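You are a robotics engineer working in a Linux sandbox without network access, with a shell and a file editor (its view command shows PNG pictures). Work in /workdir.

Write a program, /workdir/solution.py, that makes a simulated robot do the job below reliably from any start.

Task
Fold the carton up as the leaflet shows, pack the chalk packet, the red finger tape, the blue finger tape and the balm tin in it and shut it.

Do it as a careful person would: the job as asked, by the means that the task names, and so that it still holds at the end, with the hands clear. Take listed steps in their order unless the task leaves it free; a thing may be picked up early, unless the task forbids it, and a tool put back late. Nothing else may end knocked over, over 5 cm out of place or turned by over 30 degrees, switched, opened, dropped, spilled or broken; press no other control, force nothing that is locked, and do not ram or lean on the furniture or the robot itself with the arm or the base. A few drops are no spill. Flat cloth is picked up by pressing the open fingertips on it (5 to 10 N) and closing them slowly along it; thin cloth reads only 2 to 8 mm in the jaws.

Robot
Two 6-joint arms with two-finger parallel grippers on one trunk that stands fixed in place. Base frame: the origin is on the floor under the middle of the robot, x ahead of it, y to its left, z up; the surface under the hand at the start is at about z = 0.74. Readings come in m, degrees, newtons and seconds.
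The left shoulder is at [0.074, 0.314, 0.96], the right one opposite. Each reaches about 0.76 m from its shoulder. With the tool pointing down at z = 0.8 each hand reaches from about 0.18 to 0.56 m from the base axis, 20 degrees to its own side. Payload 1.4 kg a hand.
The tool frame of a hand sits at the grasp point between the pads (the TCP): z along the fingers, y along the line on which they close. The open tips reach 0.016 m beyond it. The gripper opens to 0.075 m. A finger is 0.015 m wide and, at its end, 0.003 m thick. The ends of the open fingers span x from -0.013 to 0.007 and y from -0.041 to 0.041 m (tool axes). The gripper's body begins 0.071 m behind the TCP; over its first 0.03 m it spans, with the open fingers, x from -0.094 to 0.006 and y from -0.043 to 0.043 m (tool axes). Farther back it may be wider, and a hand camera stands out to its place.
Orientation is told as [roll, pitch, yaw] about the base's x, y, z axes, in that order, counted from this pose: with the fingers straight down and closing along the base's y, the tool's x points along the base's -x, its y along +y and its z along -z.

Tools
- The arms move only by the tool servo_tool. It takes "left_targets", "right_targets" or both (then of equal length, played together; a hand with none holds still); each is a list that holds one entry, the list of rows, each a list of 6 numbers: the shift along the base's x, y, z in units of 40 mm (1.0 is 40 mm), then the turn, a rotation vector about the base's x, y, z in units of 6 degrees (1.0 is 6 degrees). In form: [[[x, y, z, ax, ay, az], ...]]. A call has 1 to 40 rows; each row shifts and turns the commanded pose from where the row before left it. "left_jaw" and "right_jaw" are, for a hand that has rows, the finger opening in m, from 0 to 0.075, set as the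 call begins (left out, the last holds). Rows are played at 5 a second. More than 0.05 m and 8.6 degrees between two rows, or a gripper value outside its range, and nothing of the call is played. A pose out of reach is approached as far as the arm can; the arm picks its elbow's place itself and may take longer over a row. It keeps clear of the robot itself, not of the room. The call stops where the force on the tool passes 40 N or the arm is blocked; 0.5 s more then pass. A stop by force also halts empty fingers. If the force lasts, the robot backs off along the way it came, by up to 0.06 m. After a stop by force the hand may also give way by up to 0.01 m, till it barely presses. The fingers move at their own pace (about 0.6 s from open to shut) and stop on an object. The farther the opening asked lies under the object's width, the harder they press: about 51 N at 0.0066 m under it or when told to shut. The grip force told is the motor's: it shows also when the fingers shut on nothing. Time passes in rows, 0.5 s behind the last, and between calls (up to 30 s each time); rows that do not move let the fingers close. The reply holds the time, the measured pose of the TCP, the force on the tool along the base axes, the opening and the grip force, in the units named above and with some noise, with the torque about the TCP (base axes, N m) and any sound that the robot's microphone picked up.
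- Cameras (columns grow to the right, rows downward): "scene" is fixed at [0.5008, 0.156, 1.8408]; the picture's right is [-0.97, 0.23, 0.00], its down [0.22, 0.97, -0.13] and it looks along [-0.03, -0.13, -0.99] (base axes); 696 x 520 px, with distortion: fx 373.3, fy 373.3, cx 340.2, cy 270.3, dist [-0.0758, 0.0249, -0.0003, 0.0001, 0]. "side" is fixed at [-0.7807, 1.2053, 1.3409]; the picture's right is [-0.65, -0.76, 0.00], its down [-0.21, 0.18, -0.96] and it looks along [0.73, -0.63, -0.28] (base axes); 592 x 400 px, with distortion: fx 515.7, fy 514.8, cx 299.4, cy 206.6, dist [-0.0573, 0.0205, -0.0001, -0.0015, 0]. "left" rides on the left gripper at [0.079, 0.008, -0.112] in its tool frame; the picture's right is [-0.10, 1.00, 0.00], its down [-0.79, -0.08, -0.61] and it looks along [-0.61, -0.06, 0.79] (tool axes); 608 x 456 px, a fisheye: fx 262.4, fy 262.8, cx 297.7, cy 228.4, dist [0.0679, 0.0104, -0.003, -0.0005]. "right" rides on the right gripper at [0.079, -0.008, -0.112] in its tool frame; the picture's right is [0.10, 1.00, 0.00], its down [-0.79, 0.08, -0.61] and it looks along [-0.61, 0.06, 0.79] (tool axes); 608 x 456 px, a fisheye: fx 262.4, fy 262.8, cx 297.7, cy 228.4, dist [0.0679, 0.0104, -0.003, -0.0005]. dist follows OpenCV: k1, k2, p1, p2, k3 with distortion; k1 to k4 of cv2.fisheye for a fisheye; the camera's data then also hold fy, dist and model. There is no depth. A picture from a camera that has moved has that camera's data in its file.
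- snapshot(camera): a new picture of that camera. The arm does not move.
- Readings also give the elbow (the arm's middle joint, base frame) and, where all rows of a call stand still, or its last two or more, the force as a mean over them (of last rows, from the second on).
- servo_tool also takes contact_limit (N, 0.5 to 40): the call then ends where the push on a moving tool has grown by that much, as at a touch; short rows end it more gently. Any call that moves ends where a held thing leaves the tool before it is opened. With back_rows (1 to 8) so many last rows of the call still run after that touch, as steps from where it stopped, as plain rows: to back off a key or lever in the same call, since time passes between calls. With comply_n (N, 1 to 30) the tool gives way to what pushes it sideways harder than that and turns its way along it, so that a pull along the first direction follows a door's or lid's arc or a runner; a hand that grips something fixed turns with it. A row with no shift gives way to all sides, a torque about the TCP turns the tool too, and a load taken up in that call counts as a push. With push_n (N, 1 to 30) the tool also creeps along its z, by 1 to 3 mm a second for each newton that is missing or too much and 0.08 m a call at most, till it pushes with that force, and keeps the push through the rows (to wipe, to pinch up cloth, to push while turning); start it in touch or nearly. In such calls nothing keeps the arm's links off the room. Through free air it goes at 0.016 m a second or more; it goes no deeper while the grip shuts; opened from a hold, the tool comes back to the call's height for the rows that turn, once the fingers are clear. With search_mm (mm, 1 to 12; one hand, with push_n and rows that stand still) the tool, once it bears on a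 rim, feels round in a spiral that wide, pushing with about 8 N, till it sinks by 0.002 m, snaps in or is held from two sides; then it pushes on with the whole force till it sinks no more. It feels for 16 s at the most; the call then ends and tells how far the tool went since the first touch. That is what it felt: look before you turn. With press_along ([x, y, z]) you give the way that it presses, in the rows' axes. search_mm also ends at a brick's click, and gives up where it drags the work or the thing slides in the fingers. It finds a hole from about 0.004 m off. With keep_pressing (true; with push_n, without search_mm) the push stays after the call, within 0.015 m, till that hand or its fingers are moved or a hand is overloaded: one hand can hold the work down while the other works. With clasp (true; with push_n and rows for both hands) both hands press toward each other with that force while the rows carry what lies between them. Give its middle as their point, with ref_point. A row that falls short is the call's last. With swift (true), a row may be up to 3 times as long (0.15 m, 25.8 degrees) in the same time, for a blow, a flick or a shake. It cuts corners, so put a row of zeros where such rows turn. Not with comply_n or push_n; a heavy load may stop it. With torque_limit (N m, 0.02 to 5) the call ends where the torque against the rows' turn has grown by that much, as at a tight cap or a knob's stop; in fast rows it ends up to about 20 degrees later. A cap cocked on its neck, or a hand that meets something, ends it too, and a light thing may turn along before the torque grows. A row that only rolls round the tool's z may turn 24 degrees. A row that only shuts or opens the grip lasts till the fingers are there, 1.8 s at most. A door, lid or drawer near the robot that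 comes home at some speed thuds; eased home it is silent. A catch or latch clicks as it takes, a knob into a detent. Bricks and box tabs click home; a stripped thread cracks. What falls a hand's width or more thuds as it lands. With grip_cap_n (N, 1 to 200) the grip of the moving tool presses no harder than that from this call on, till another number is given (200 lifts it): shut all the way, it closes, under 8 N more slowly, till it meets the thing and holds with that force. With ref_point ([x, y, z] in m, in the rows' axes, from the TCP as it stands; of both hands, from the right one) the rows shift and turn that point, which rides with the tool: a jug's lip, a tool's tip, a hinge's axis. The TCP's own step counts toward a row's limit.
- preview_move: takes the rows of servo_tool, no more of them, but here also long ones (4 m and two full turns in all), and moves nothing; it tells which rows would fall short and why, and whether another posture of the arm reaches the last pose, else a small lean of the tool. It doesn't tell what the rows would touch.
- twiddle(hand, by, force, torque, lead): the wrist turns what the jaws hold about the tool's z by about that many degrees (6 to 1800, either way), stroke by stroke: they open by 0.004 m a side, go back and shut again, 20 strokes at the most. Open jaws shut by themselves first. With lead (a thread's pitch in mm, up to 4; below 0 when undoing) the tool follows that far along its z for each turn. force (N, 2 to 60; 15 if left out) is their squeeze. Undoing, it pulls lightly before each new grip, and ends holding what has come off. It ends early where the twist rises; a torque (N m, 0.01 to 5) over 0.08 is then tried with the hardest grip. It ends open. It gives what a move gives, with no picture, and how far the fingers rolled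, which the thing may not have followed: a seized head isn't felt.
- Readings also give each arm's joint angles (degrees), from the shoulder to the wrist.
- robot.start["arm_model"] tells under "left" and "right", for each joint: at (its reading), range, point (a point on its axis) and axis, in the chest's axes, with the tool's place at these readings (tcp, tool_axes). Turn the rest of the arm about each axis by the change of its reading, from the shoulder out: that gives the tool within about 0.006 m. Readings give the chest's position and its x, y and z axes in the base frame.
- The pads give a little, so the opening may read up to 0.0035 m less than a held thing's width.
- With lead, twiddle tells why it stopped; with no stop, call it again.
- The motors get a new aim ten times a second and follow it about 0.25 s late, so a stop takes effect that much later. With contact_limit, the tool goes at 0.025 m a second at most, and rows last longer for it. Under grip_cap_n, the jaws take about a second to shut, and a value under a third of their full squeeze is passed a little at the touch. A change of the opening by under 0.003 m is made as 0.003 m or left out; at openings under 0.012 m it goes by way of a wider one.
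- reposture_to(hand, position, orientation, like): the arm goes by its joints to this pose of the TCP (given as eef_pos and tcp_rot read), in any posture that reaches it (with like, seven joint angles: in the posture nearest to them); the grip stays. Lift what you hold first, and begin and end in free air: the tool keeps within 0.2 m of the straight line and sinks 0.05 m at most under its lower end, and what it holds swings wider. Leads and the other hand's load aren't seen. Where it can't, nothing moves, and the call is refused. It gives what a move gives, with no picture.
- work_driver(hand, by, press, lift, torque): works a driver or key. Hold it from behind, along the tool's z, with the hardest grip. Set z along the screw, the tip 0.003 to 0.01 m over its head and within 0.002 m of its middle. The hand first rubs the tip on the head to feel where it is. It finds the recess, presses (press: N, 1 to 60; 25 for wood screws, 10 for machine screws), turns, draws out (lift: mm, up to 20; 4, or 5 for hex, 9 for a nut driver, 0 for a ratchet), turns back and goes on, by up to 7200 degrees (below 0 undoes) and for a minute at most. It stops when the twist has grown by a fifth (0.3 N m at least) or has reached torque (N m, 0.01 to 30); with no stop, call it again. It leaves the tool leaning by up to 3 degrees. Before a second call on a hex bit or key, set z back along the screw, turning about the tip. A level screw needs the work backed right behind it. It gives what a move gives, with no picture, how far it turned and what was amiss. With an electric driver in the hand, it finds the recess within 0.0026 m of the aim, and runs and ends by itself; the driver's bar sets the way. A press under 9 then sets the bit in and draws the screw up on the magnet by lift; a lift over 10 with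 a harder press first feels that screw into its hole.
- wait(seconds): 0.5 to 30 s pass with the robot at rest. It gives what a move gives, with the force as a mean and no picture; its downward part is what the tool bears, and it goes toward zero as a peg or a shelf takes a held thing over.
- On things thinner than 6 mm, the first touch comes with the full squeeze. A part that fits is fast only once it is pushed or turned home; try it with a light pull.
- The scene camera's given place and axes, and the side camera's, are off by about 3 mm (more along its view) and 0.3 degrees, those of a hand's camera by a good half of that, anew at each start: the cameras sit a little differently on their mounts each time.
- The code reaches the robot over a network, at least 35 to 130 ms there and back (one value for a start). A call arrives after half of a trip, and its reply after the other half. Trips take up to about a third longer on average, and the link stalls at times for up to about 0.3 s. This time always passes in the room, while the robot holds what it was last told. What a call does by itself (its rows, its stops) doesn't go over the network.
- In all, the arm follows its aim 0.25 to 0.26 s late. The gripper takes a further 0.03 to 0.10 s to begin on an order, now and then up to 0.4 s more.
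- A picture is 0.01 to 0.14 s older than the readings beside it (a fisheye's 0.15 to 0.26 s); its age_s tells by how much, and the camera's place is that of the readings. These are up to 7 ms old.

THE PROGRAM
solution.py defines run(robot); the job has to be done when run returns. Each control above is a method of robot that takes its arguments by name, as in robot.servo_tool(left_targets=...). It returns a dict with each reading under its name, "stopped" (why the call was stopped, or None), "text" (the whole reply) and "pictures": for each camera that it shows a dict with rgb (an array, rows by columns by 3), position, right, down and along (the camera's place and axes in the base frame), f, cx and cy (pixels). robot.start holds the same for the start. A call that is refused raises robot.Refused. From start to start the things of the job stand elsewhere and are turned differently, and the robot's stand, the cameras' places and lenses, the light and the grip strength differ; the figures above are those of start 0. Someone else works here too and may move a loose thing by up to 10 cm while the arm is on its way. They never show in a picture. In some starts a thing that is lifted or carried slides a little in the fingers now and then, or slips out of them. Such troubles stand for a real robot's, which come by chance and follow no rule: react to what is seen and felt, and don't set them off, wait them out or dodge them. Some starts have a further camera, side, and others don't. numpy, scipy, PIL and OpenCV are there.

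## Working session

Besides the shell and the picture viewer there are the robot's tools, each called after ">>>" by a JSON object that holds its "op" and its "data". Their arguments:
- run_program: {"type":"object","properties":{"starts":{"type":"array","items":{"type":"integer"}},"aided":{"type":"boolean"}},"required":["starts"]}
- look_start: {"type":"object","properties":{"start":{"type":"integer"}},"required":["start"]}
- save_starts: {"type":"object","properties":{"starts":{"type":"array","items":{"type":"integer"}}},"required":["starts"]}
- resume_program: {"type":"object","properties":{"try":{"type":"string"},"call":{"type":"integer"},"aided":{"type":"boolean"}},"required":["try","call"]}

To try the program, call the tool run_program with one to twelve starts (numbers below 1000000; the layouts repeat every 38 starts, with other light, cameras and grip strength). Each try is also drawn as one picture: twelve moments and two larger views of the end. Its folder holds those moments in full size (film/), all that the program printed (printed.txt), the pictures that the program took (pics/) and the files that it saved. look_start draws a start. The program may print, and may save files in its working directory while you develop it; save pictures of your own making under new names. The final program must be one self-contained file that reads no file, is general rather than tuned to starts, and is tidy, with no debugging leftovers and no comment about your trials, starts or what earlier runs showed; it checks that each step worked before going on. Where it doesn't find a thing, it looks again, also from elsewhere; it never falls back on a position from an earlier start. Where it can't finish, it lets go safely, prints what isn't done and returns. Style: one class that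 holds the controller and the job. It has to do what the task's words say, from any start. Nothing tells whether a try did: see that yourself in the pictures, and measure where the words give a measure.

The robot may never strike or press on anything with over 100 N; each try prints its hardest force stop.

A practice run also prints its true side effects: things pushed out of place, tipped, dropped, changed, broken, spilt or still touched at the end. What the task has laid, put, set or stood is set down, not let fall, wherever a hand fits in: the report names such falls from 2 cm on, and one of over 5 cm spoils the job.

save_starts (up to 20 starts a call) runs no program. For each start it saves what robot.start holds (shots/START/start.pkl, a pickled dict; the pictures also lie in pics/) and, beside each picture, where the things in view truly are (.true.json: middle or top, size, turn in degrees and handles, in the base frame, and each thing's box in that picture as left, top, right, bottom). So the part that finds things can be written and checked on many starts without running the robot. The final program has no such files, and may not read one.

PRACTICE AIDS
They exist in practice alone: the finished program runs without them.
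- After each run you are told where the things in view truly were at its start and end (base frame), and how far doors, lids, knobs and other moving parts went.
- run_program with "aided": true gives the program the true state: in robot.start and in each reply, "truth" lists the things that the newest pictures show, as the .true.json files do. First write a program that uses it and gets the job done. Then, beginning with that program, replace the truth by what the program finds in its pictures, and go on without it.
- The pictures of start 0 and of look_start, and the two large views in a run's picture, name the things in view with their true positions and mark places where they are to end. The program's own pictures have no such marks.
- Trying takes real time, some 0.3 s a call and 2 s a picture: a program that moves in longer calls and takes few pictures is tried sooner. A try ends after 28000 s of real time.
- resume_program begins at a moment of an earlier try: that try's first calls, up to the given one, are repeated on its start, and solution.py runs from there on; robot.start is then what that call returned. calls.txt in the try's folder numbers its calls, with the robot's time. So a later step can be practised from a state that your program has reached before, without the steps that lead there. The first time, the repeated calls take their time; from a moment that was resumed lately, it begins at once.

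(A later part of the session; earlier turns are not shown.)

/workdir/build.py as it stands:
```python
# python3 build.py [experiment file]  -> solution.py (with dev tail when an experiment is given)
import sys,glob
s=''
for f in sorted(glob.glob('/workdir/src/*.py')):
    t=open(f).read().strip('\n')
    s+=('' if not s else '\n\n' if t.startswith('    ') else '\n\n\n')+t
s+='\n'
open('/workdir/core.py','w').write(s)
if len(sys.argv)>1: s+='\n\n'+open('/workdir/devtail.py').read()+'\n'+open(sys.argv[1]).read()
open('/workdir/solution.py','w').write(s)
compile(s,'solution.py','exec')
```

```bash
cd /workdir && cat src/f_fold.py
```

```text
    # ------------------------------------------------------------------ folding

    def crease(self, part, shift, camera):
        """The crease of a part whose parent lies flat, `shift` (x, y) along from its middle."""
        panel = PANELS[part]
        return Crease(self.at(*(panel.outward * panel.crease)[:2] + shift, CARD / 2),
                      about(UP, self.place[2]) @ panel.outward, panel.width, camera)

    def start_fold(self, hand, crease, angle, squeeze):
        """Bend flat card up: one finger holds it down behind the crease, the other takes its edge, the hand rolls."""
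        def plan(lean):
            turns = [slant(crease.camera, lean, crease.out, roll) for roll in (-2.2, 12, 23, 34)]
            return [Way(foot, turn, -26 * UP, finger(turn, -crease.out, JAW + 0.002)) for turn in turns]

        def heel(opening):
            return finger(level, -crease.out, opening + 0.002)

        def claw():
            return self.place_of(hand, finger(level, crease.out, self.width(hand))) @ crease.out

        foot = crease.at - crease.out * (JAW - crease.width * cos(angle) - 0.005) + CARD / 2 * UP
        level, *rolls = (way.turn for way in self.choose(hand, map(plan, (0, 12, 22, 28))))
        self.travel(hand, Way(foot + 0.006 * UP, level, spot=heel(JAW)), JAW)
        for share, force in (0.3, 12), (0.85, 26):
            spot = heel(JAW * share)
            self.move({hand: Way(foot + level @ (spot - heel(JAW)), level, -force * UP, spot)}, step=0.004)
        for opening in 0.068, 0.063, 0.058:
            before = claw()
            self.grip(hand, opening, cap=200, rows=2)
            if before - claw() < 0.0025:
                break
        self.grip(hand, 0.035, cap=squeeze, rows=2)
        foot = np.r_[self.place_of(hand, heel(self.width(hand)))[:2], TABLE + CARD]
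        for turn in rolls:
            self.move({hand: Way(foot, turn, -26 * UP - 3 * crease.out, heel(self.width(hand) - 0.002))},
                      degrees=2, jaws={hand: 0.035})
            if self.width(hand) < crease.width - 0.003:
                break
        self.move({hand: Way(foot, turn, -5 * UP, heel(self.width(hand)))}, jaws={hand: JAW}, cap=200)
        self.move({hand: [Way(foot + 0.004 * UP, turn, spot=heel(JAW)), Way(foot + 0.06 * UP, rolls[0], spot=heel(JAW))]})

    def swing(self, hand, crease, start, end, press=0, seconds=0, tilts=(7, 1, -5), leans=(15, 25), opening=JAW):
        """Push started card over its crease with the outer finger's pad, and press it there for a while."""
        def contact(angle, tilt=0):
            inset = min(np.interp(angle, [60, 110], [0.010, 0.012]), crease.width * sin(min(angle, 90)) - 0.002)
            if angle < 86 - tilt:
                return crease.at + rising(out, angle) * crease.width - inset * (UP + out * sin(tilt))
            return crease.at + rising(out, angle) * (crease.width - inset) - rising(out, angle + 90) * CARD / 2

        def plan(tilt, lean):
            turn = slant(crease.camera, lean, -out, tilt)
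            spot = finger(turn, out, opening) + 0.002 * X
            return [Way(contact(start, tilt) + out * 0.012, turn, spot=spot)] + [
                Way(contact(angle, tilt), turn, -rising(out, angle) * 5 * ramp(angle, 75, 35), spot) for angle in angles]

        out, last = crease.out, end - 15 * (press > 0)
        angles = np.linspace(start, last, 2 + int((last - start) / 16))
        first, touch, *ways = self.choose(hand, (plan(tilt, lean) for tilt in tilts for lean in leans))
        self.travel(hand, first, opening)
        self.move({hand: touch}, step=0.01)
        self.lead(hand, [(way, rising(out, angle + 90)) for way, angle in zip(ways, angles[1:])],
                  0.21 / crease.width * ramp(start, 95, 45), 8 if press else 12)
        if press:
            self.move({hand: first._replace(at=contact(end), force=unit(rising(out, end + 90) - UP) * press)}, step=0.004)
        if seconds:
            self.call("wait", seconds=seconds)
        back = [crease.at + rising(out, angle) * (crease.width - 0.008) - rising(out, angle + 90) * CARD
                for angle in np.arange(end, 85, -12)]
        self.move({hand: [first._replace(at=at) for at in back + [crease.at + out * 0.012 + UP * 0.08]]}, step=0.015)

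    def fold_sides(self):
        self.fold_side(-self.near)
        self.bring(self.bench)
        self.fold_side(self.near)

    def fold_side(self, sign):
        """Card springs back, so a side is folded well past upright, harder each time, till it stays."""
        hand, name = self.front, SIDE_NAMES[sign]
        side, press, unsure = f"{name} side", 12 if sign == self.near else 14.5, {}

        def act(attempt):
            nonlocal press
            crease, angle = self.crease(side, (0, -0.023), self.outward(hand)), self.folds[side]
            if angle < 17:
                unsure[side] = 0, angle + 40
                self.withdraw(self.back)
                self.start_fold(hand, crease, angle, 11 + attempt)
                return
            press = min(20, press + np.clip(0.6 * (89 - angle), 1, 3) * (angle > 70))
            unsure.update({side: (10, 110), f"{name} front ear": (-50, 10), f"{name} back ear": (-50, 10)})
            self.hold(self.back, (0, 0.065, CARD), 30, 22)
            self.swing(hand, crease, min(angle, 75), 150, press, 15)

        self.fold(f"the {side} does not stay up", lambda: self.look_at_side(sign, unsure),
                  lambda: self.folds[side] > 86.5, act, 12)

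    def look_at_side(self, sign, unsure):
        self.look(self.front, (0.04 * sign, -0.11), self.outward(self.front), unsure, 28)

    def fold_ears(self):
        for hand in self.back, self.front:
            self.withdraw(self.other(hand))
            for sign in self.near, -self.near:
                self.fold_ear(hand, sign)
        for sign in -self.near, self.near:
            self.right_side(sign)

    def right_side(self, sign):
        """A side that has sagged would hold its ears up in the way of the inner wall."""
        side, tries = f"{SIDE_NAMES[sign]} side", 0

        def act(_):
            nonlocal tries
            tries += 1
            self.hold(self.back, (0, 0.108, CARD), 30, 24)
            self.swing(self.front, self.crease(side, (0, -0.01), self.outward(self.front)), 72, 93 + 4 * tries)

        self.fold(f"the {side} sags", lambda: self.look_at_side(sign, {side: (66, 100)}),
                  lambda: self.folds[side] > 87.5 - 2 * tries, act, 6)

    def fold_ear(self, hand, sign):
        back = hand == self.back
        ear = f"{SIDE_NAMES[sign]} {'back' if back else 'front'} ear"
        end, gap = 1 if back else -1, 0.014

        def act(_):
            nonlocal gap
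            self.hold(self.other(hand), *(((0, -0.05, CARD), 30, 15) if back else ((0, 0.108, CARD), 30, 24)))
            corner = self.at(sign * 0.0965, end * 0.078)
            axes = self.outward(hand), -sign * self.near * self.robotward
            if self.folds[ear] < 30:
                self.start_ear(hand, corner, *axes, self.folds[ear])
            else:
                gap = max(0.007, gap - 0.004 * (self.folds[ear] > 65))
                self.squeeze_ear(hand, corner, *axes, min(self.folds[ear], 60), gap)

        self.fold(f"the {ear} does not stay in",
                  lambda: self.look(hand, (0.04 * sign, 0.11 * end), self.outward(hand), {ear: (-50, 120)}),
                  lambda: self.folds[ear] > 81, act, 8)

    def start_ear(self, hand, corner, ahead, inward, start):
        """Push an ear, which stands `ahead` from its corner, round to the inside with the outer finger's pad."""
        def plan(yaw, lean, tilt):
            ways = []
            for angle in np.r_[start - 17, start - 3, np.linspace(start + 5, 85, 10), 60, 30]:
                twist = np.interp(angle, [0, 50], [0, yaw])
                across = inward * cos(angle) - ahead * sin(angle)
                facing = inward * cos(twist) - ahead * sin(twist)
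                turn = slant(ahead * cos(twist) + inward * sin(twist), lean, facing, tilt)
                ways.append(Way(corner + (ahead * cos(angle) + inward * sin(angle)) * 0.047
                                - across * np.interp(angle - twist, [0, 60], [0.0015, 0.007])
                                + UP * np.interp(angle, [0, 60], [0.012, 0.02]),
                                turn, across * 2 * (1 < len(ways) < 12), finger(turn, -facing, 0.06)))
            return ways + [raised(ways[-1], TABLE + 0.065)]

        self.grip(hand, 0.06, cap=200, rows=3)
        ways = self.choose(hand, (plan(yaw, *tilts) for yaw in (35, 20, 5) for tilts in ((20, 8), (28, 8), (28, 3))))
        self.travel(hand, ways[0])
        self.move({hand: ways[1:12]}, step=0.012)
        self.move({hand: ways[12:]}, step=0.012)

    def squeeze_ear(self, hand, corner, ahead, inward, start, gap):
        """Draw an ear on round with the inner finger, and squeeze it toward its side till `gap` is left.

        The finger rises on the way, which keeps the ear's lower corner from digging in.
        """
        def plan(yaw, lean, tilt):
            ways = []
            for angle, opening in zip(angles, [0.055] * 5 + [0.05, 0.044, 0.034, gap]):
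                twist = np.interp(angle, [40, 105], [yaw, 0])
                across = inward * cos(angle) - ahead * sin(angle)
                turn = slant(ahead * cos(twist) + inward * sin(twist), lean, X, tilt)
                ways.append(Way(corner - inward * 0.001 + (ahead * cos(angle) + inward * sin(angle)) * 0.041
                                - across * 0.006 + UP * np.interp(angle, [start, 100], [0.015, 0.028]), turn,
                                across * np.interp(angle, [start, 70, 100, 130], [0, 1.5, 1.5, 0]),
                                finger(turn, inward, opening + 0.004)))
            return ways

        angles = [start - 25, start, 65, 80, 100, 115, 130, 145, 180 - np.degrees(np.arcsin((gap - 0.006) / 0.041))]
        self.grip(hand, 0.055, cap=200, rows=3)
        ways = self.choose(hand, (plan(yaw, *tilts) for yaw in (30, 15, 0)
                                  for tilts in ((20, 0), (28, 0), (20, -6), (28, 6), (28, 12))))
        self.travel(hand, ways[0])
        self.move({hand: ways[1:5]}, step=0.012)
        self.move({hand: ways[5:7]}, step=0.008, jaws={hand: 0.044})
        self.move({hand: ways[7:]}, step=0.008, jaws={hand: gap})
        self.move({hand: raised(ways[-1], TABLE + 0.067)}, step=0.008, jaws={hand: gap + 0.012})

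    def fold_front(self):
        """The inner wall is started first, so that a finger gets under it and it leads the roll."""
        hand, clicks, unsure, pressed = self.front, self.clicks, {}, False

        def bent(*parts):
            return sum(self.folds[part] for part in parts)

        def look():
            if self.clicks > clicks:
                unsure.clear()
                self.folds.update({"front wall": 90, "wall top": 88, "inner wall": 92})
            self.look(hand, (0, -0.12), self.robotward, unsure)

        def act(attempt):
            nonlocal pressed
            if bent("front wall") > 80 and bent("wall top", "inner wall") > 160:
                self.press_wall_top()
                pressed = True
            elif bent("front wall") < 20 and bent("wall top", "inner wall") < 18:
                unsure["inner wall"] = 0, 50
                self.hold(self.back, (0, 0.108, CARD), 30, 24)
                crease = Crease(self.at(0.028 * self.near, -0.134, CARD / 2), -self.lidward, 0.05, self.robotward)
                self.start_fold(hand, crease, bent("wall top", "inner wall"), 11 + attempt)
            else:
                unsure.update({"front wall": (0, 100), "inner wall": (0, 120)})
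                self.hold(self.back, (0.01 * self.near, 0.01, CARD), 18, 22)
                if bent("front wall") < 20:
                    self.lift_front()
                else:
                    self.roll_front()
                    self.folds.update({"front wall": 90, "wall top": 70, "inner wall": 105})

        self.fold("the inner wall's tabs do not click in", look, lambda: pressed and self.clicks > clicks, act, 12)

    def lift_front(self):
        """Get a finger under the inner wall's raised edge and push the front wall up past upright."""
        hand, out = self.front, -self.lidward
        bends = np.cumsum([self.folds[part] for part in ("front wall", "wall top", "inner wall")])
        widths = np.array([PANELS[part].width for part in ("front wall", "wall top", "inner wall")])
        length = widths @ (cos(bends) - sin(bends)) + 0.0045
        turn = slant(self.robotward, 0, -out, 45)
        spot = finger(turn, out, JAW)
        self.travel(hand, Way(self.at(0, -0.0935 - widths @ cos(bends), 0.005), turn, spot=spot), JAW)
        self.move({hand: Way(self.at(0, -0.0815 - length, 0.005), turn, -out * 2, spot)}, step=0.01)
        self.move({hand: [Way(self.at(0, -0.0815) + rising(out, angle) * np.interp(angle, [4, 30, 100], [length, 0.072, 0.07]),
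                              turn, rising(out, angle + 90) * 3.5 * min(1, angle / 20)
                              - rising(out, angle) * 2 * ramp(angle, 60, 30), spot)
                          for angle in np.linspace(8, 105, 16)]}, step=0.01)
        self.move({hand: [Way(self.at(0, y, z), turn, spot=spot) for y, z in ((-0.11, 0.07), (-0.15, 0.075), (-0.17, 0.12))]})

    def roll_front(self):
        """Roll the inner wall over the ears with the inner finger, close to its crease, and squeeze it upright."""
        hand, inward = self.front, self.lidward

        def way(y, z, opening, force=0 * UP, tilt=25):
            turn = slant(self.robotward, 0, inward, tilt)
            return Way(self.at(0, y, z), turn, force, finger(turn, inward, opening + 0.002))

        def rolling(bend, wall, opening, force):
            top = np.clip(bend - 33, 0, 90)
            return way(-0.0815 - 0.0492 * cos(wall) + 0.0067 * sin(top) + 0.013 * sin(bend) - 0.002 * cos(bend),
                       0.0015 + 0.0492 * sin(wall) + 0.0067 * cos(top) + 0.013 * cos(bend) + 0.002 * sin(bend),
                       opening, force)

        if self.folds["wall top"] + self.folds["inner wall"] < 50:
            opening, push = 0.045, 0
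            self.travel(hand, way(-0.15, 0.068, opening), opening)
            self.move({hand: [way(-0.12, 0.068, opening), rolling(20, 90, opening, rising(inward, -10) * 4)]}, step=0.01)
            for bend, force in (45, 11), (65, 13):
                self.move({hand: rolling(bend, 90, opening, rising(inward, -bend) * force)}, step=0.005)
        else:       # card that is bent already would slide from under the inner finger, so the outer one raises the wall
            self.travel(hand, way(-0.15, 0.064, 0.037, tilt=45), 0.037)
            self.lead(hand, [(way(y, 0.064, 0.037, tilt=45), inward) for y in (-0.1, -0.08, -0.066, -0.056)], 1, 6, slack=0.003)
            opening, push = 0.028, 3
        for more in 0, 3, 6, 9:
            pressing = rolling(82, 88, opening, (push + more) * inward - (14 + more) * UP)
            self.move({hand: pressing}, step=0.005, jaws={hand: opening})
            if self.place_of(hand, pressing.spot)[2] < TABLE + 0.051:
                break
        else:
            self.rise(hand, TABLE + 0.1)
            raise Fault("the inner wall does not go over the ears")
        self.move({hand: rolling(90, 88, 0.026, -14 * UP)}, step=0.005, jaws={hand: 0.026})
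        for z, tilt in (0.044, 22), (0.036, 15), (0.026, 8):
            self.move({hand: way(-0.083 + 0.026 * cos(tilt), z, 0.026, -13 * UP, tilt)}, step=0.005)
        for z, opening in (0.02, 0.016), (0.016, 0.009):
            self.move({hand: Way(self.at(0, -0.078, z), slant(self.robotward), -8 * UP)}, step=0.006, jaws={hand: opening})
        self.grip(hand, 0.009, rows=4)
        self.move({hand: Way(self.at(0, -0.078, 0.012), slant(self.robotward))})
        for opening in 0.03, 0.06:
            self.grip(hand, opening, rows=4)
        self.rise(hand, TABLE + 0.1)

    def press_wall_top(self):
        """Press the rolled wall down over each of its tabs, so that they click into the base."""
        hand, turn = self.front, slant(self.outward(self.front))
        self.withdraw(self.back)
        for x in -0.04, 0.04:
            self.travel(hand, Way(self.at(x, -0.078, 0.06), turn), 0)
            for force in 7, 16, 26:
                self.move({hand: Way(self.at(x, -0.078, 0.053), turn, -force * UP)})

    def crease_lid(self):
        """The wings and the flap need the table behind the lid, so they are creased while it lies flat."""
        for sign in -self.near, self.near:
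            self.crease_wing(sign)
        self.crease_flap()

    def crease_wing(self, sign):
        hand, wing, unsure = self.back, f"{SIDE_NAMES[sign]} wing", {}

        def act(attempt):
            angle = self.folds[wing]
            if angle < 17:
                unsure[wing] = 0, angle + 45
                self.withdraw(self.front)
                self.start_fold(hand, self.crease(wing, (0, 0.22), self.lidward), angle, 11 + attempt)
            else:
                unsure[wing] = 10, 110
                self.hold(self.front, (0, 0.16, CARD), 30, 22)
                self.swing(hand, self.crease(wing, (0, 0.245), self.lidward), min(angle, 75), 168, 14, 10 * (angle > 70))

        self.fold(f"the lid's {wing} does not stay up", lambda: self.look(hand, (0.05 * sign, 0.27), self.lidward, unsure, 22),
                  lambda: self.folds[wing] > 88.5, act, 10)

    def crease_flap(self):
        """The flap is left short of square: its spring against the front wall is what keeps the lid shut."""
        hand, end, unsure = self.back, 112, {}

        def act(attempt):
            nonlocal end
            crease, angle = self.crease("flap", (0, 0), self.robotward), self.folds["flap"]
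            if angle < 17:
                unsure["flap"] = 0, angle + 40
                self.withdraw(self.front)
                self.start_fold(hand, crease, angle, 11 + attempt)
            else:
                unsure["flap"] = 10, 90
                end = min(140, end + (56 - angle) / 0.6 * (angle > 38))
                self.hold(self.front, (0, 0.195, CARD), 30, 22)
                self.swing(hand, crease, angle, end, tilts=[35], leans=(0, 12), opening=0.04)

        self.fold("the flap does not stay up", lambda: self.look(hand, (0.05 * self.near, 0.3), self.robotward, unsure),
                  lambda: self.folds["flap"] > 49, act, 10)

    def fold_back(self):
        unsure = {}

        def act(_):
            self.hold(self.front, (0, -0.01, CARD), 20, 22)
            if self.folds["back wall"] < 10:
                unsure["back wall"] = 0, 30
                self.lift_lid()
            else:
                unsure["back wall"] = 6, 60
                self.push_back_wall()

        turn = slant(self.robotward, 0, -self.lidward, 20)
        self.persist("the back wall does not come up",
                     lambda: self.peer(self.back, Way(self.at(0.07 * self.near, 0.3, 0.17), turn), unsure),
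                     lambda: self.folds["back wall"] > 28, act, 6)

    def lift_lid(self):
        """Lift the lid by its near wing, so that it stays high enough for a finger to get under it."""
        hand, lidward, turn = self.back, self.lidward, slant(self.lidward)

        def way(angle, force=0):
            at = self.at(0.09 * self.near, 0.0815, CARD / 2) + rising(lidward, angle) * 0.12 + rising(lidward, angle + 90) * 0.018
            return Way(at, turn, force * (rising(lidward, angle + 90) * 2.5 + rising(lidward, angle) * 2))

        self.travel(hand, way(self.folds["back wall"]), 0.04)
        self.grip(hand, 0, cap=10)
        self.move({hand: [way(angle, 1) for angle in np.arange(8, 61, 8.5)]}, step=0.01)
        self.move({hand: [way(angle) for angle in (50, 40, 30)]}, step=0.01)
        self.grip(hand, 0.04, cap=200)
        self.move({hand: Way(way(30).at + 0.07 * UP - 0.03 * lidward, turn)})

    def on_lid(self, wall, lid, distance):
        """A point of the lid's outside and the way to push there, with the back wall and the lid at these angles."""
        inward = rising(self.lidward, wall + lid + 90)
        return (self.at(0, 0.0815, CARD / 2) + rising(self.lidward, wall) * 0.049
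                + rising(self.lidward, wall + lid) * distance - inward * 0.002), inward

    def push_back_wall(self):
        """Push the lid up from below till the back wall stands, and hold it so till the crease has set."""
        hand, lidward = self.back, self.lidward
        turn = slant(self.robotward, 0, -lidward, 45)
        spot = finger(turn, lidward, JAW)
        under = self.on_lid(self.folds["back wall"], self.folds["lid"], 0.153)[0]
        under[2] = max(TABLE + 0.006, under[2] - 0.028)
        self.travel(hand, Way(under + lidward * 0.04, turn, spot=spot), JAW)
        self.move({hand: Way(under - lidward * 0.018, turn, spot=spot)}, step=0.015)
        steps = [self.on_lid(angle, 5, 0.128) for angle in (*range(15, 86, 10), 93)]
        self.lead(hand, [(Way(at, turn, spot=spot), inward) for at, inward in steps], 1.5, 5)
        self.call("wait", seconds=15)
        self.move({hand: [Way(self.on_lid(angle, 0, 0.128)[0], turn, spot=spot) for angle in range(80, 29, -10)]}, step=0.01)
        self.move({hand: Way(self.at(0, 0.32, 0.1), turn, spot=spot)})
        self.folds["back wall"] = 42
```

```bash
cd /workdir && cat src/g_pack.py src/h_shut.py; cat go.sh; ls runs | tail -30; du -sh runs; ls runs/092_start49 | head -20
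```

```text
    # ------------------------------------------------------------------ the things

    def in_the_way(self, name, point):
        """Whether the item, at this point, would be under the blank on its route, or under a hand that reaches far."""
        room = ITEMS[name].radius + 0.045
        for place in self.route:
            x, y = (about(UP, -place[2]) @ np.r_[point[:2] - place[:2], 0])[:2]
            if np.hypot(max(0, abs(x) - 0.135), max(0, y - 0.31, -0.17 - y)) < room:
                return True
        return any(np.linalg.norm((place + 0.17 * self.homeward(ITEMS[other].hand, place) - point)[:2]) < room
                   for other, place in self.items.items() if other != name and self.distance(other) > 0.64)

    def make_room(self):
        """Set aside the things that lie where the carton is to be slid and folded, and slide it there."""
        self.route = [self.place + np.r_[self.far_bench[:2] - self.place[:2], wrap(self.bench[2] - self.place[2])] * part
                      for part in np.linspace(0.2, 1, 5)] + [self.bench]
        for name in sorted(ITEMS, key=self.distance):
            if name not in self.items:
                self.search(name)
            self.persist(f"the {name} cannot be moved out of the way", lambda: None,
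                         lambda: not self.in_the_way(name, self.items[name]), lambda _: self.set_aside(name), 5)
        self.bring(self.far_bench)
        self.route = [self.bench]

    def distance(self, name):
        """How far the item lies from its arm's foot."""
        return np.linalg.norm(self.items.get(name, TABLE_MIDDLE)[:2] - self.arms[ITEMS[name].hand].points[0, :2])

    def search(self, name):
        """Look for an item with the scene camera, and failing that with the hands' cameras."""
        self.find_items(self.overview(), [name])
        for (hand, side), y, x in product(HANDS.items(), (0.34, 0.18), (0.3, 0.47)):
            if name not in self.items:
                self.withdraw(self.other(hand))
                self.travel(hand, Way(np.array([x, side * y, TABLE + 0.17]), slant(-X, 20)), JAW)
                self.find_items([self.view(hand)], [name])
        if name not in self.items:
            raise Fault(f"the {name} is nowhere to be seen")

    def grasps(self, name, lean, skews):
        """The ways of taking the item, with this lean, that keep the hand off the other things."""
        item, place = ITEMS[name], self.items[name]
        homeward = self.homeward(item.hand, place)
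        if item.round:
            cameras = [about(UP, angle) @ homeward for angle in (0, 30, -30, 60, -60, 90, -90)]
        else:
            lengthwise = about(UP, place[2]) @ X
            cameras = [about(UP, skew) @ lengthwise * sign for skew in skews for sign in (1, -1)]
            cameras = [camera for camera in cameras if camera @ homeward > -0.3]
        point = np.r_[place[:2], TABLE + 0.006]
        ways = [Way(point + (0.005 * camera + 0.002 * UP) * (lean > 45), slant(camera, lean)) for camera in cameras]
        return [way for way in ways if self.spares(name, way)]

    def spares(self, name, way):
        """Whether the low parts of the hand stay clear of the other items."""
        low = hull(way)[hull(way)[:, 2] < TABLE + 0.045, :2]
        return all(np.linalg.norm(low - place[:2], axis=1).min() > ITEMS[other].radius + 0.012
                   for other, place in self.items.items() if other != name)

    def reachable(self, hand, way):
        return not self.hindrance(hand, [raised(way, TABLE + 0.055), way], elbow=28)

    def close_look(self, name):
        """Find the item anew from just over it; someone may have moved it."""
        hand = ITEMS[name].hand
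        self.withdraw(self.other(hand))
        for _ in range(3):
            place = self.items[name]
            cameras = [about(UP, angle) @ self.homeward(hand, place) for angle in (0, 50, -50, 90, -90)]
            over = (Way(np.r_[place[:2], TABLE + 0.09] + camera * short, slant(camera, lean)) for camera in cameras
                    for lean, short in ((10, 0), (0, -0.03), (25, 0.01), (35, 0.04), (45, 0.08), (45, 0.16)))
            self.travel(hand, self.choose(hand, ([way] for way in over))[0], JAW)
            seen = self.find_item(self.view(hand), name, place, 0.13, 0.002)[1]
            if seen is None:
                self.search(name)
                continue
            self.items[name] = seen
            if np.linalg.norm((seen - place)[:2]) < 0.04:
                return
        raise Fault(f"the {name} is not to be seen from close by")

    def carry(self, name, take, put):
        """Take the item at one point of a path and set it down at another, or else back where it was."""
        hand = ITEMS[name].hand

        def held():
            return 0.04 < self.width(hand) < 0.058

        def set_down(way):
            for step in self.lifted(hand, way, self.clearance(self.aim(hand).at, way.at)), way:
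                if held():
                    self.travel(hand, step)
            if held():
                self.items[name] = np.r_[way.at[:2], np.degrees(np.arctan2(way.turn[1, 1], way.turn[0, 1])) + 90]
            self.grip(hand, self.width(hand) + 0.011 if held() else JAW, cap=200, rows=4)
            self.rise(hand, TABLE + 0.07)

        self.travel(hand, take, JAW)
        self.grip(hand, 0, cap=9, rows=7)
        try:
            self.rise(hand, TABLE + 0.03)
            set_down(put)
        except Fault:
            if hand in self.lost:
                self.take_over(hand)
            set_down(take)
            raise

    def free_spots(self, name):
        """Places on the bare table, in easy reach and out of the way, nearest to the item first."""
        hand = ITEMS[name].hand
        bare = cv2.erode(self.ground.astype(np.uint8), np.ones((19, 19))) > 0
        spots = TABLE_GRID[::3, ::3][bare[::3, ::3]]
        reach = np.linalg.norm((spots - self.arms[hand].points[0])[:, :2], axis=1)
        spots = spots[(reach < 0.53) & (spots[:, 0] > 0.33) & (spots[:, 1] > self.wall + 0.08)]
        for other, place in self.items.items():
            if other != name:
                spots = spots[np.linalg.norm(spots[:, :2] - place[:2], axis=1) > ITEMS[other].radius + 0.075]
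        spots = spots[np.argsort(np.linalg.norm(spots[:, :2] - self.items[name][:2], axis=1))]
        return [spot for spot in spots
                if not any(self.in_the_way(name, spot + 0.012 * way) for way in (X, Y, -X, -Y))][:40:4]

    def set_aside(self, name):
        """Move the item to a free spot, from where it is easily taken."""
        self.close_look(name)
        hand, spots = ITEMS[name].hand, self.free_spots(name)
        for skews, lean in product(([0], [12, -12], [24, -24]), (5, 20, 35, 44, 48, 51)):
            take = next((way for way in self.grasps(name, lean, skews) if self.reachable(hand, way)), None)
            for spot in spots if take else []:
                put = Way(spot + (take.at[2] - TABLE - 0.001) * UP, slant(self.homeward(hand, spot), lean))
                if self.spares(name, put) and self.reachable(hand, put):
                    return self.carry(name, take, put)
        self.draw_near(name)

    def draw_near(self, name):
        """Slide an item that cannot be taken where it lies toward the arm, under a fingertip."""
        item, place = ITEMS[name], self.items[name]
        homeward = self.homeward(item.hand, place)
        top = np.r_[place[:2], TABLE + item.height] + homeward * (0.018 if item.round else 0.012)
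        pull = 2 * homeward - 5 * UP
        start, end = self.choose(item.hand, ([Way(top + homeward * slide, slant(homeward, lean - 120 * slide), pull)
                                              for slide in (0, 0.1)] for lean in (24, 36, 45, 52, 56)), elbow=28)
        self.travel(item.hand, Way(top + 0.005 * UP, start.turn), 0)
        self.move({item.hand: [start._replace(force=-5 * UP), end, end._replace(force=-5 * UP), raised(end, TABLE + 0.06)]},
                  step=0.006)
        self.items[name] = place + np.r_[homeward[:2] * 0.07, 0]

    def pack(self):
        for name in ITEMS:
            self.pack_item(name)

    def slot(self, name):
        x, y = ITEMS[name].slot
        return np.r_[self.place[:2], TABLE] - x * self.robotward + y * self.lidward * -self.near

    def pack_item(self, name):
        item, hand = ITEMS[name], ITEMS[name].hand

        def look():
            self.withdraw(self.other(hand))
            self.look_in(hand)

        def packed():
            seen = self.find_item(self.inside, name, self.slot(name), 0.03, 0.001)[1]
            if seen is not None:
                self.items[name] = seen
            return seen is not None

        def act(_):
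            self.close_look(name)
            for lean in 8, 17, 26:
                camera = self.outward(hand) if item.round else self.robotward
                put = Way(self.slot(name) + (0.005 + CARD) * UP, slant(camera, lean))
                take = next((way for way in self.grasps(name, lean, [0]) if self.reachable(hand, way)), None)
                if take and self.reachable(hand, put):
                    return self.carry(name, take, put)
            self.set_aside(name)

        self.persist(f"the {name} does not get into the carton", look, packed, act, 7)

    def look_in(self, hand):
        turn = slant(self.robotward, 5, -self.outward(hand), 15)
        self.inside = self.peer(hand, Way(self.at(0, 0, 0.12) + self.outward(hand) * 0.01 - self.robotward * 0.02, turn), {})
    # ------------------------------------------------------------------ shutting

    def shut(self):
        unsure = {}

        def look():
            self.withdraw(self.back)
            turn = slant(self.robotward, 5, self.lidward, 35)
            self.inside = self.peer(self.front, Way(self.at(0.05 * self.near, -0.1, 0.13), turn), unsure)

        def closed():
            return self.folds["back wall"] + self.folds["lid"]

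        def covered():
            top = np.array([[self.at(x, y, 0.05) for x in np.arange(-0.08, 0.08, 0.004)] for y in np.arange(-0.07, 0.07, 0.004)])
            return likeness(read(self.inside, project(self.inside, top)), "blue").mean() < 0.01

        def act(_):
            unsure.update({"back wall": (32, 92), "lid": (0, 96)})
            if closed() < 158:
                self.close_lid()
            self.press_lid()
            self.folds.update({"back wall": 88, "lid": 94})

        self.persist("the lid does not stay shut", look, lambda: closed() > 176 and covered(), act, 5)

    def close_lid(self):
        """The back hand folds the lid over between its fingers; the front one leads the flap in behind the wall."""
        front, back, lidward = self.front, self.back, self.lidward

        def pushing(wall, lid, distance, tilt):
            at, inward = self.on_lid(wall, lid, distance)
            turn = slant(self.robotward, 0, -lidward, tilt)
            return Way(at, turn, spot=finger(turn, -lidward, JAW + 0.002)), inward

        def backing(wall, opening=0, tilt=56):
            turn, inward = slant(self.robotward, 0, -lidward, tilt), rising(lidward, wall + 90)
            at = self.at(0, 0.0815, CARD / 2) + rising(lidward, wall) * 0.038 - inward * 0.003
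            return Way(at, turn, spot=finger(turn, lidward, opening + 0.002)), inward

        def guiding(y, z):
            return Way(self.at(0, y, z), slant(self.robotward, 0, lidward, 17))

        wall, lid = self.folds["back wall"], self.folds["lid"]
        self.hold(front, (-0.055 * self.near, -0.079, 0.053), 55, 20, inward=3)
        if lid < 25:
            opening, steps = JAW, [pushing(angle, 5, 0.125, 45) for angle in (wall, 55, 70, 80, 90) if angle >= wall]
            steps += [pushing(90, *step) for step in ((20, 0.12, 45), (34, 0.11, 39), (44, 0.085, 32), (52, 0.066, 29))]
        else:       # a lid that is bent already would catch its wings behind the ears, so the wall itself is pushed up
            opening, steps = 0, [backing(angle) for angle in np.linspace(wall, 87, 5)]
        first = steps[0][0]
        self.travel(back, first._replace(at=first.at + lidward * 0.06), opening)
        self.move({back: first})
        force = self.lead(back, steps[1:], 1.5, 7 if opening else 5, slack=0.004)
        if not opening:
            for opening, tilt, share in (0.025, 56, 0.8), (0.05, 56, 0.7), (JAW, 54, 0.7), (JAW, 42, 0.4):
                self.move({back: backing(87, opening, tilt)[0]._replace(force=-share * force * lidward)}, jaws={back: opening})
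            force = 1.5
        steps = [pushing(90, 60, 0.064, 33)] + [pushing(90, 64.5, 0.064, 32)] * 3
        force = self.lead(back, steps, force, 8, slack=0.003)
        way, inward = steps[-1]
        if (way.at - self.place_of(back, way.spot)) @ inward > 0.011:
            raise Fault("the lid is caught")
        post = raised(self.aim(front), 0)
        self.move({front: [post, post._replace(at=post.at - lidward * 0.04 + UP * 0.012), guiding(-0.115, 0.078)]}, step=0.01)
        push = self.lead(front, [(guiding(y, z), lidward) for y, z in (
            (-0.098, 0.078), (-0.09, 0.075), (-0.082, 0.071), (-0.076, 0.068), (-0.07, 0.066))], 0, 6, slack=0.002)
        for lid, z in (68, 0.058), (71, 0.055), (76, 0.055), (80, 0.055):
            self.move({front: guiding(-0.07, z)._replace(force=lidward * push)}, step=0.005)
            force = self.lead(back, [pushing(90, lid, 0.064, 32)], force, 14, slack=0.002)
        self.move({front: [guiding(-0.07, 0.06), guiding(-0.12, 0.065), guiding(-0.15, 0.09)]}, step=0.01)
        self.rise(back, TABLE + 0.085)
        self.folds.update({"back wall": 88, "lid": 84})

    def press_lid(self):
        """Press the lid home near its front edge."""
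        hand, turn = self.back, slant(self.robotward, 0, -self.lidward, 25)
        self.withdraw(self.front)
        self.travel(hand, Way(self.at(0, -0.035, 0.055 + 0.12 * cos(self.folds["lid"] - 4)), turn), 0)
        self.move({hand: Way(self.at(0, -0.035, 0.053), turn, -8 * UP)}, step=0.006)
        self.rise(hand, TABLE + 0.12)


def run(robot):
    CartonPacker(robot).work()
#!/bin/bash
# go.sh FIRST LAST [RUN CALL [START]]   (FIRST/LAST may be -)
cd /workdir; F=$([ "$1" = - ] && echo None || echo "'$1'"); L=$([ "$2" = - ] && echo None || echo "'$2'")
cat x_extra.py > e1.py 2>/dev/null
echo "def run(robot): dev(robot,$([ -n "$3" ] && echo "($3,$4,'${5:-*}')" || echo None),$F,$L)" >> e1.py
python3 build.py e1.py
080_start43
080_start57
081_start42
081_start43
081_start47
081_start49
081_start57
081_start58
085_start57
086_start57
087_start57
088_start58
089_start58
090_start58
091_start58
092_start194
092_start47
092_start49
092_start50
092_start53
092_start57
092_start60
092_start63
092_start64
092_start74
093_start60
094_start60
095_start50
096_start50
097_start50
2.8G	runs
calls.txt
film.png
joints.txt
log.txt
moves.txt
p0004sc.pkl
p0004sc.png
p0008sc.pkl
p0008sc.png
p0013le.pkl
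p0013le.png
p0018le.pkl
p0018le.png
p0023le.pkl
p0023le.png
p0028le.pkl
p0028le.png
p0033le.pkl
p0033le.png
p0038le.pkl
```

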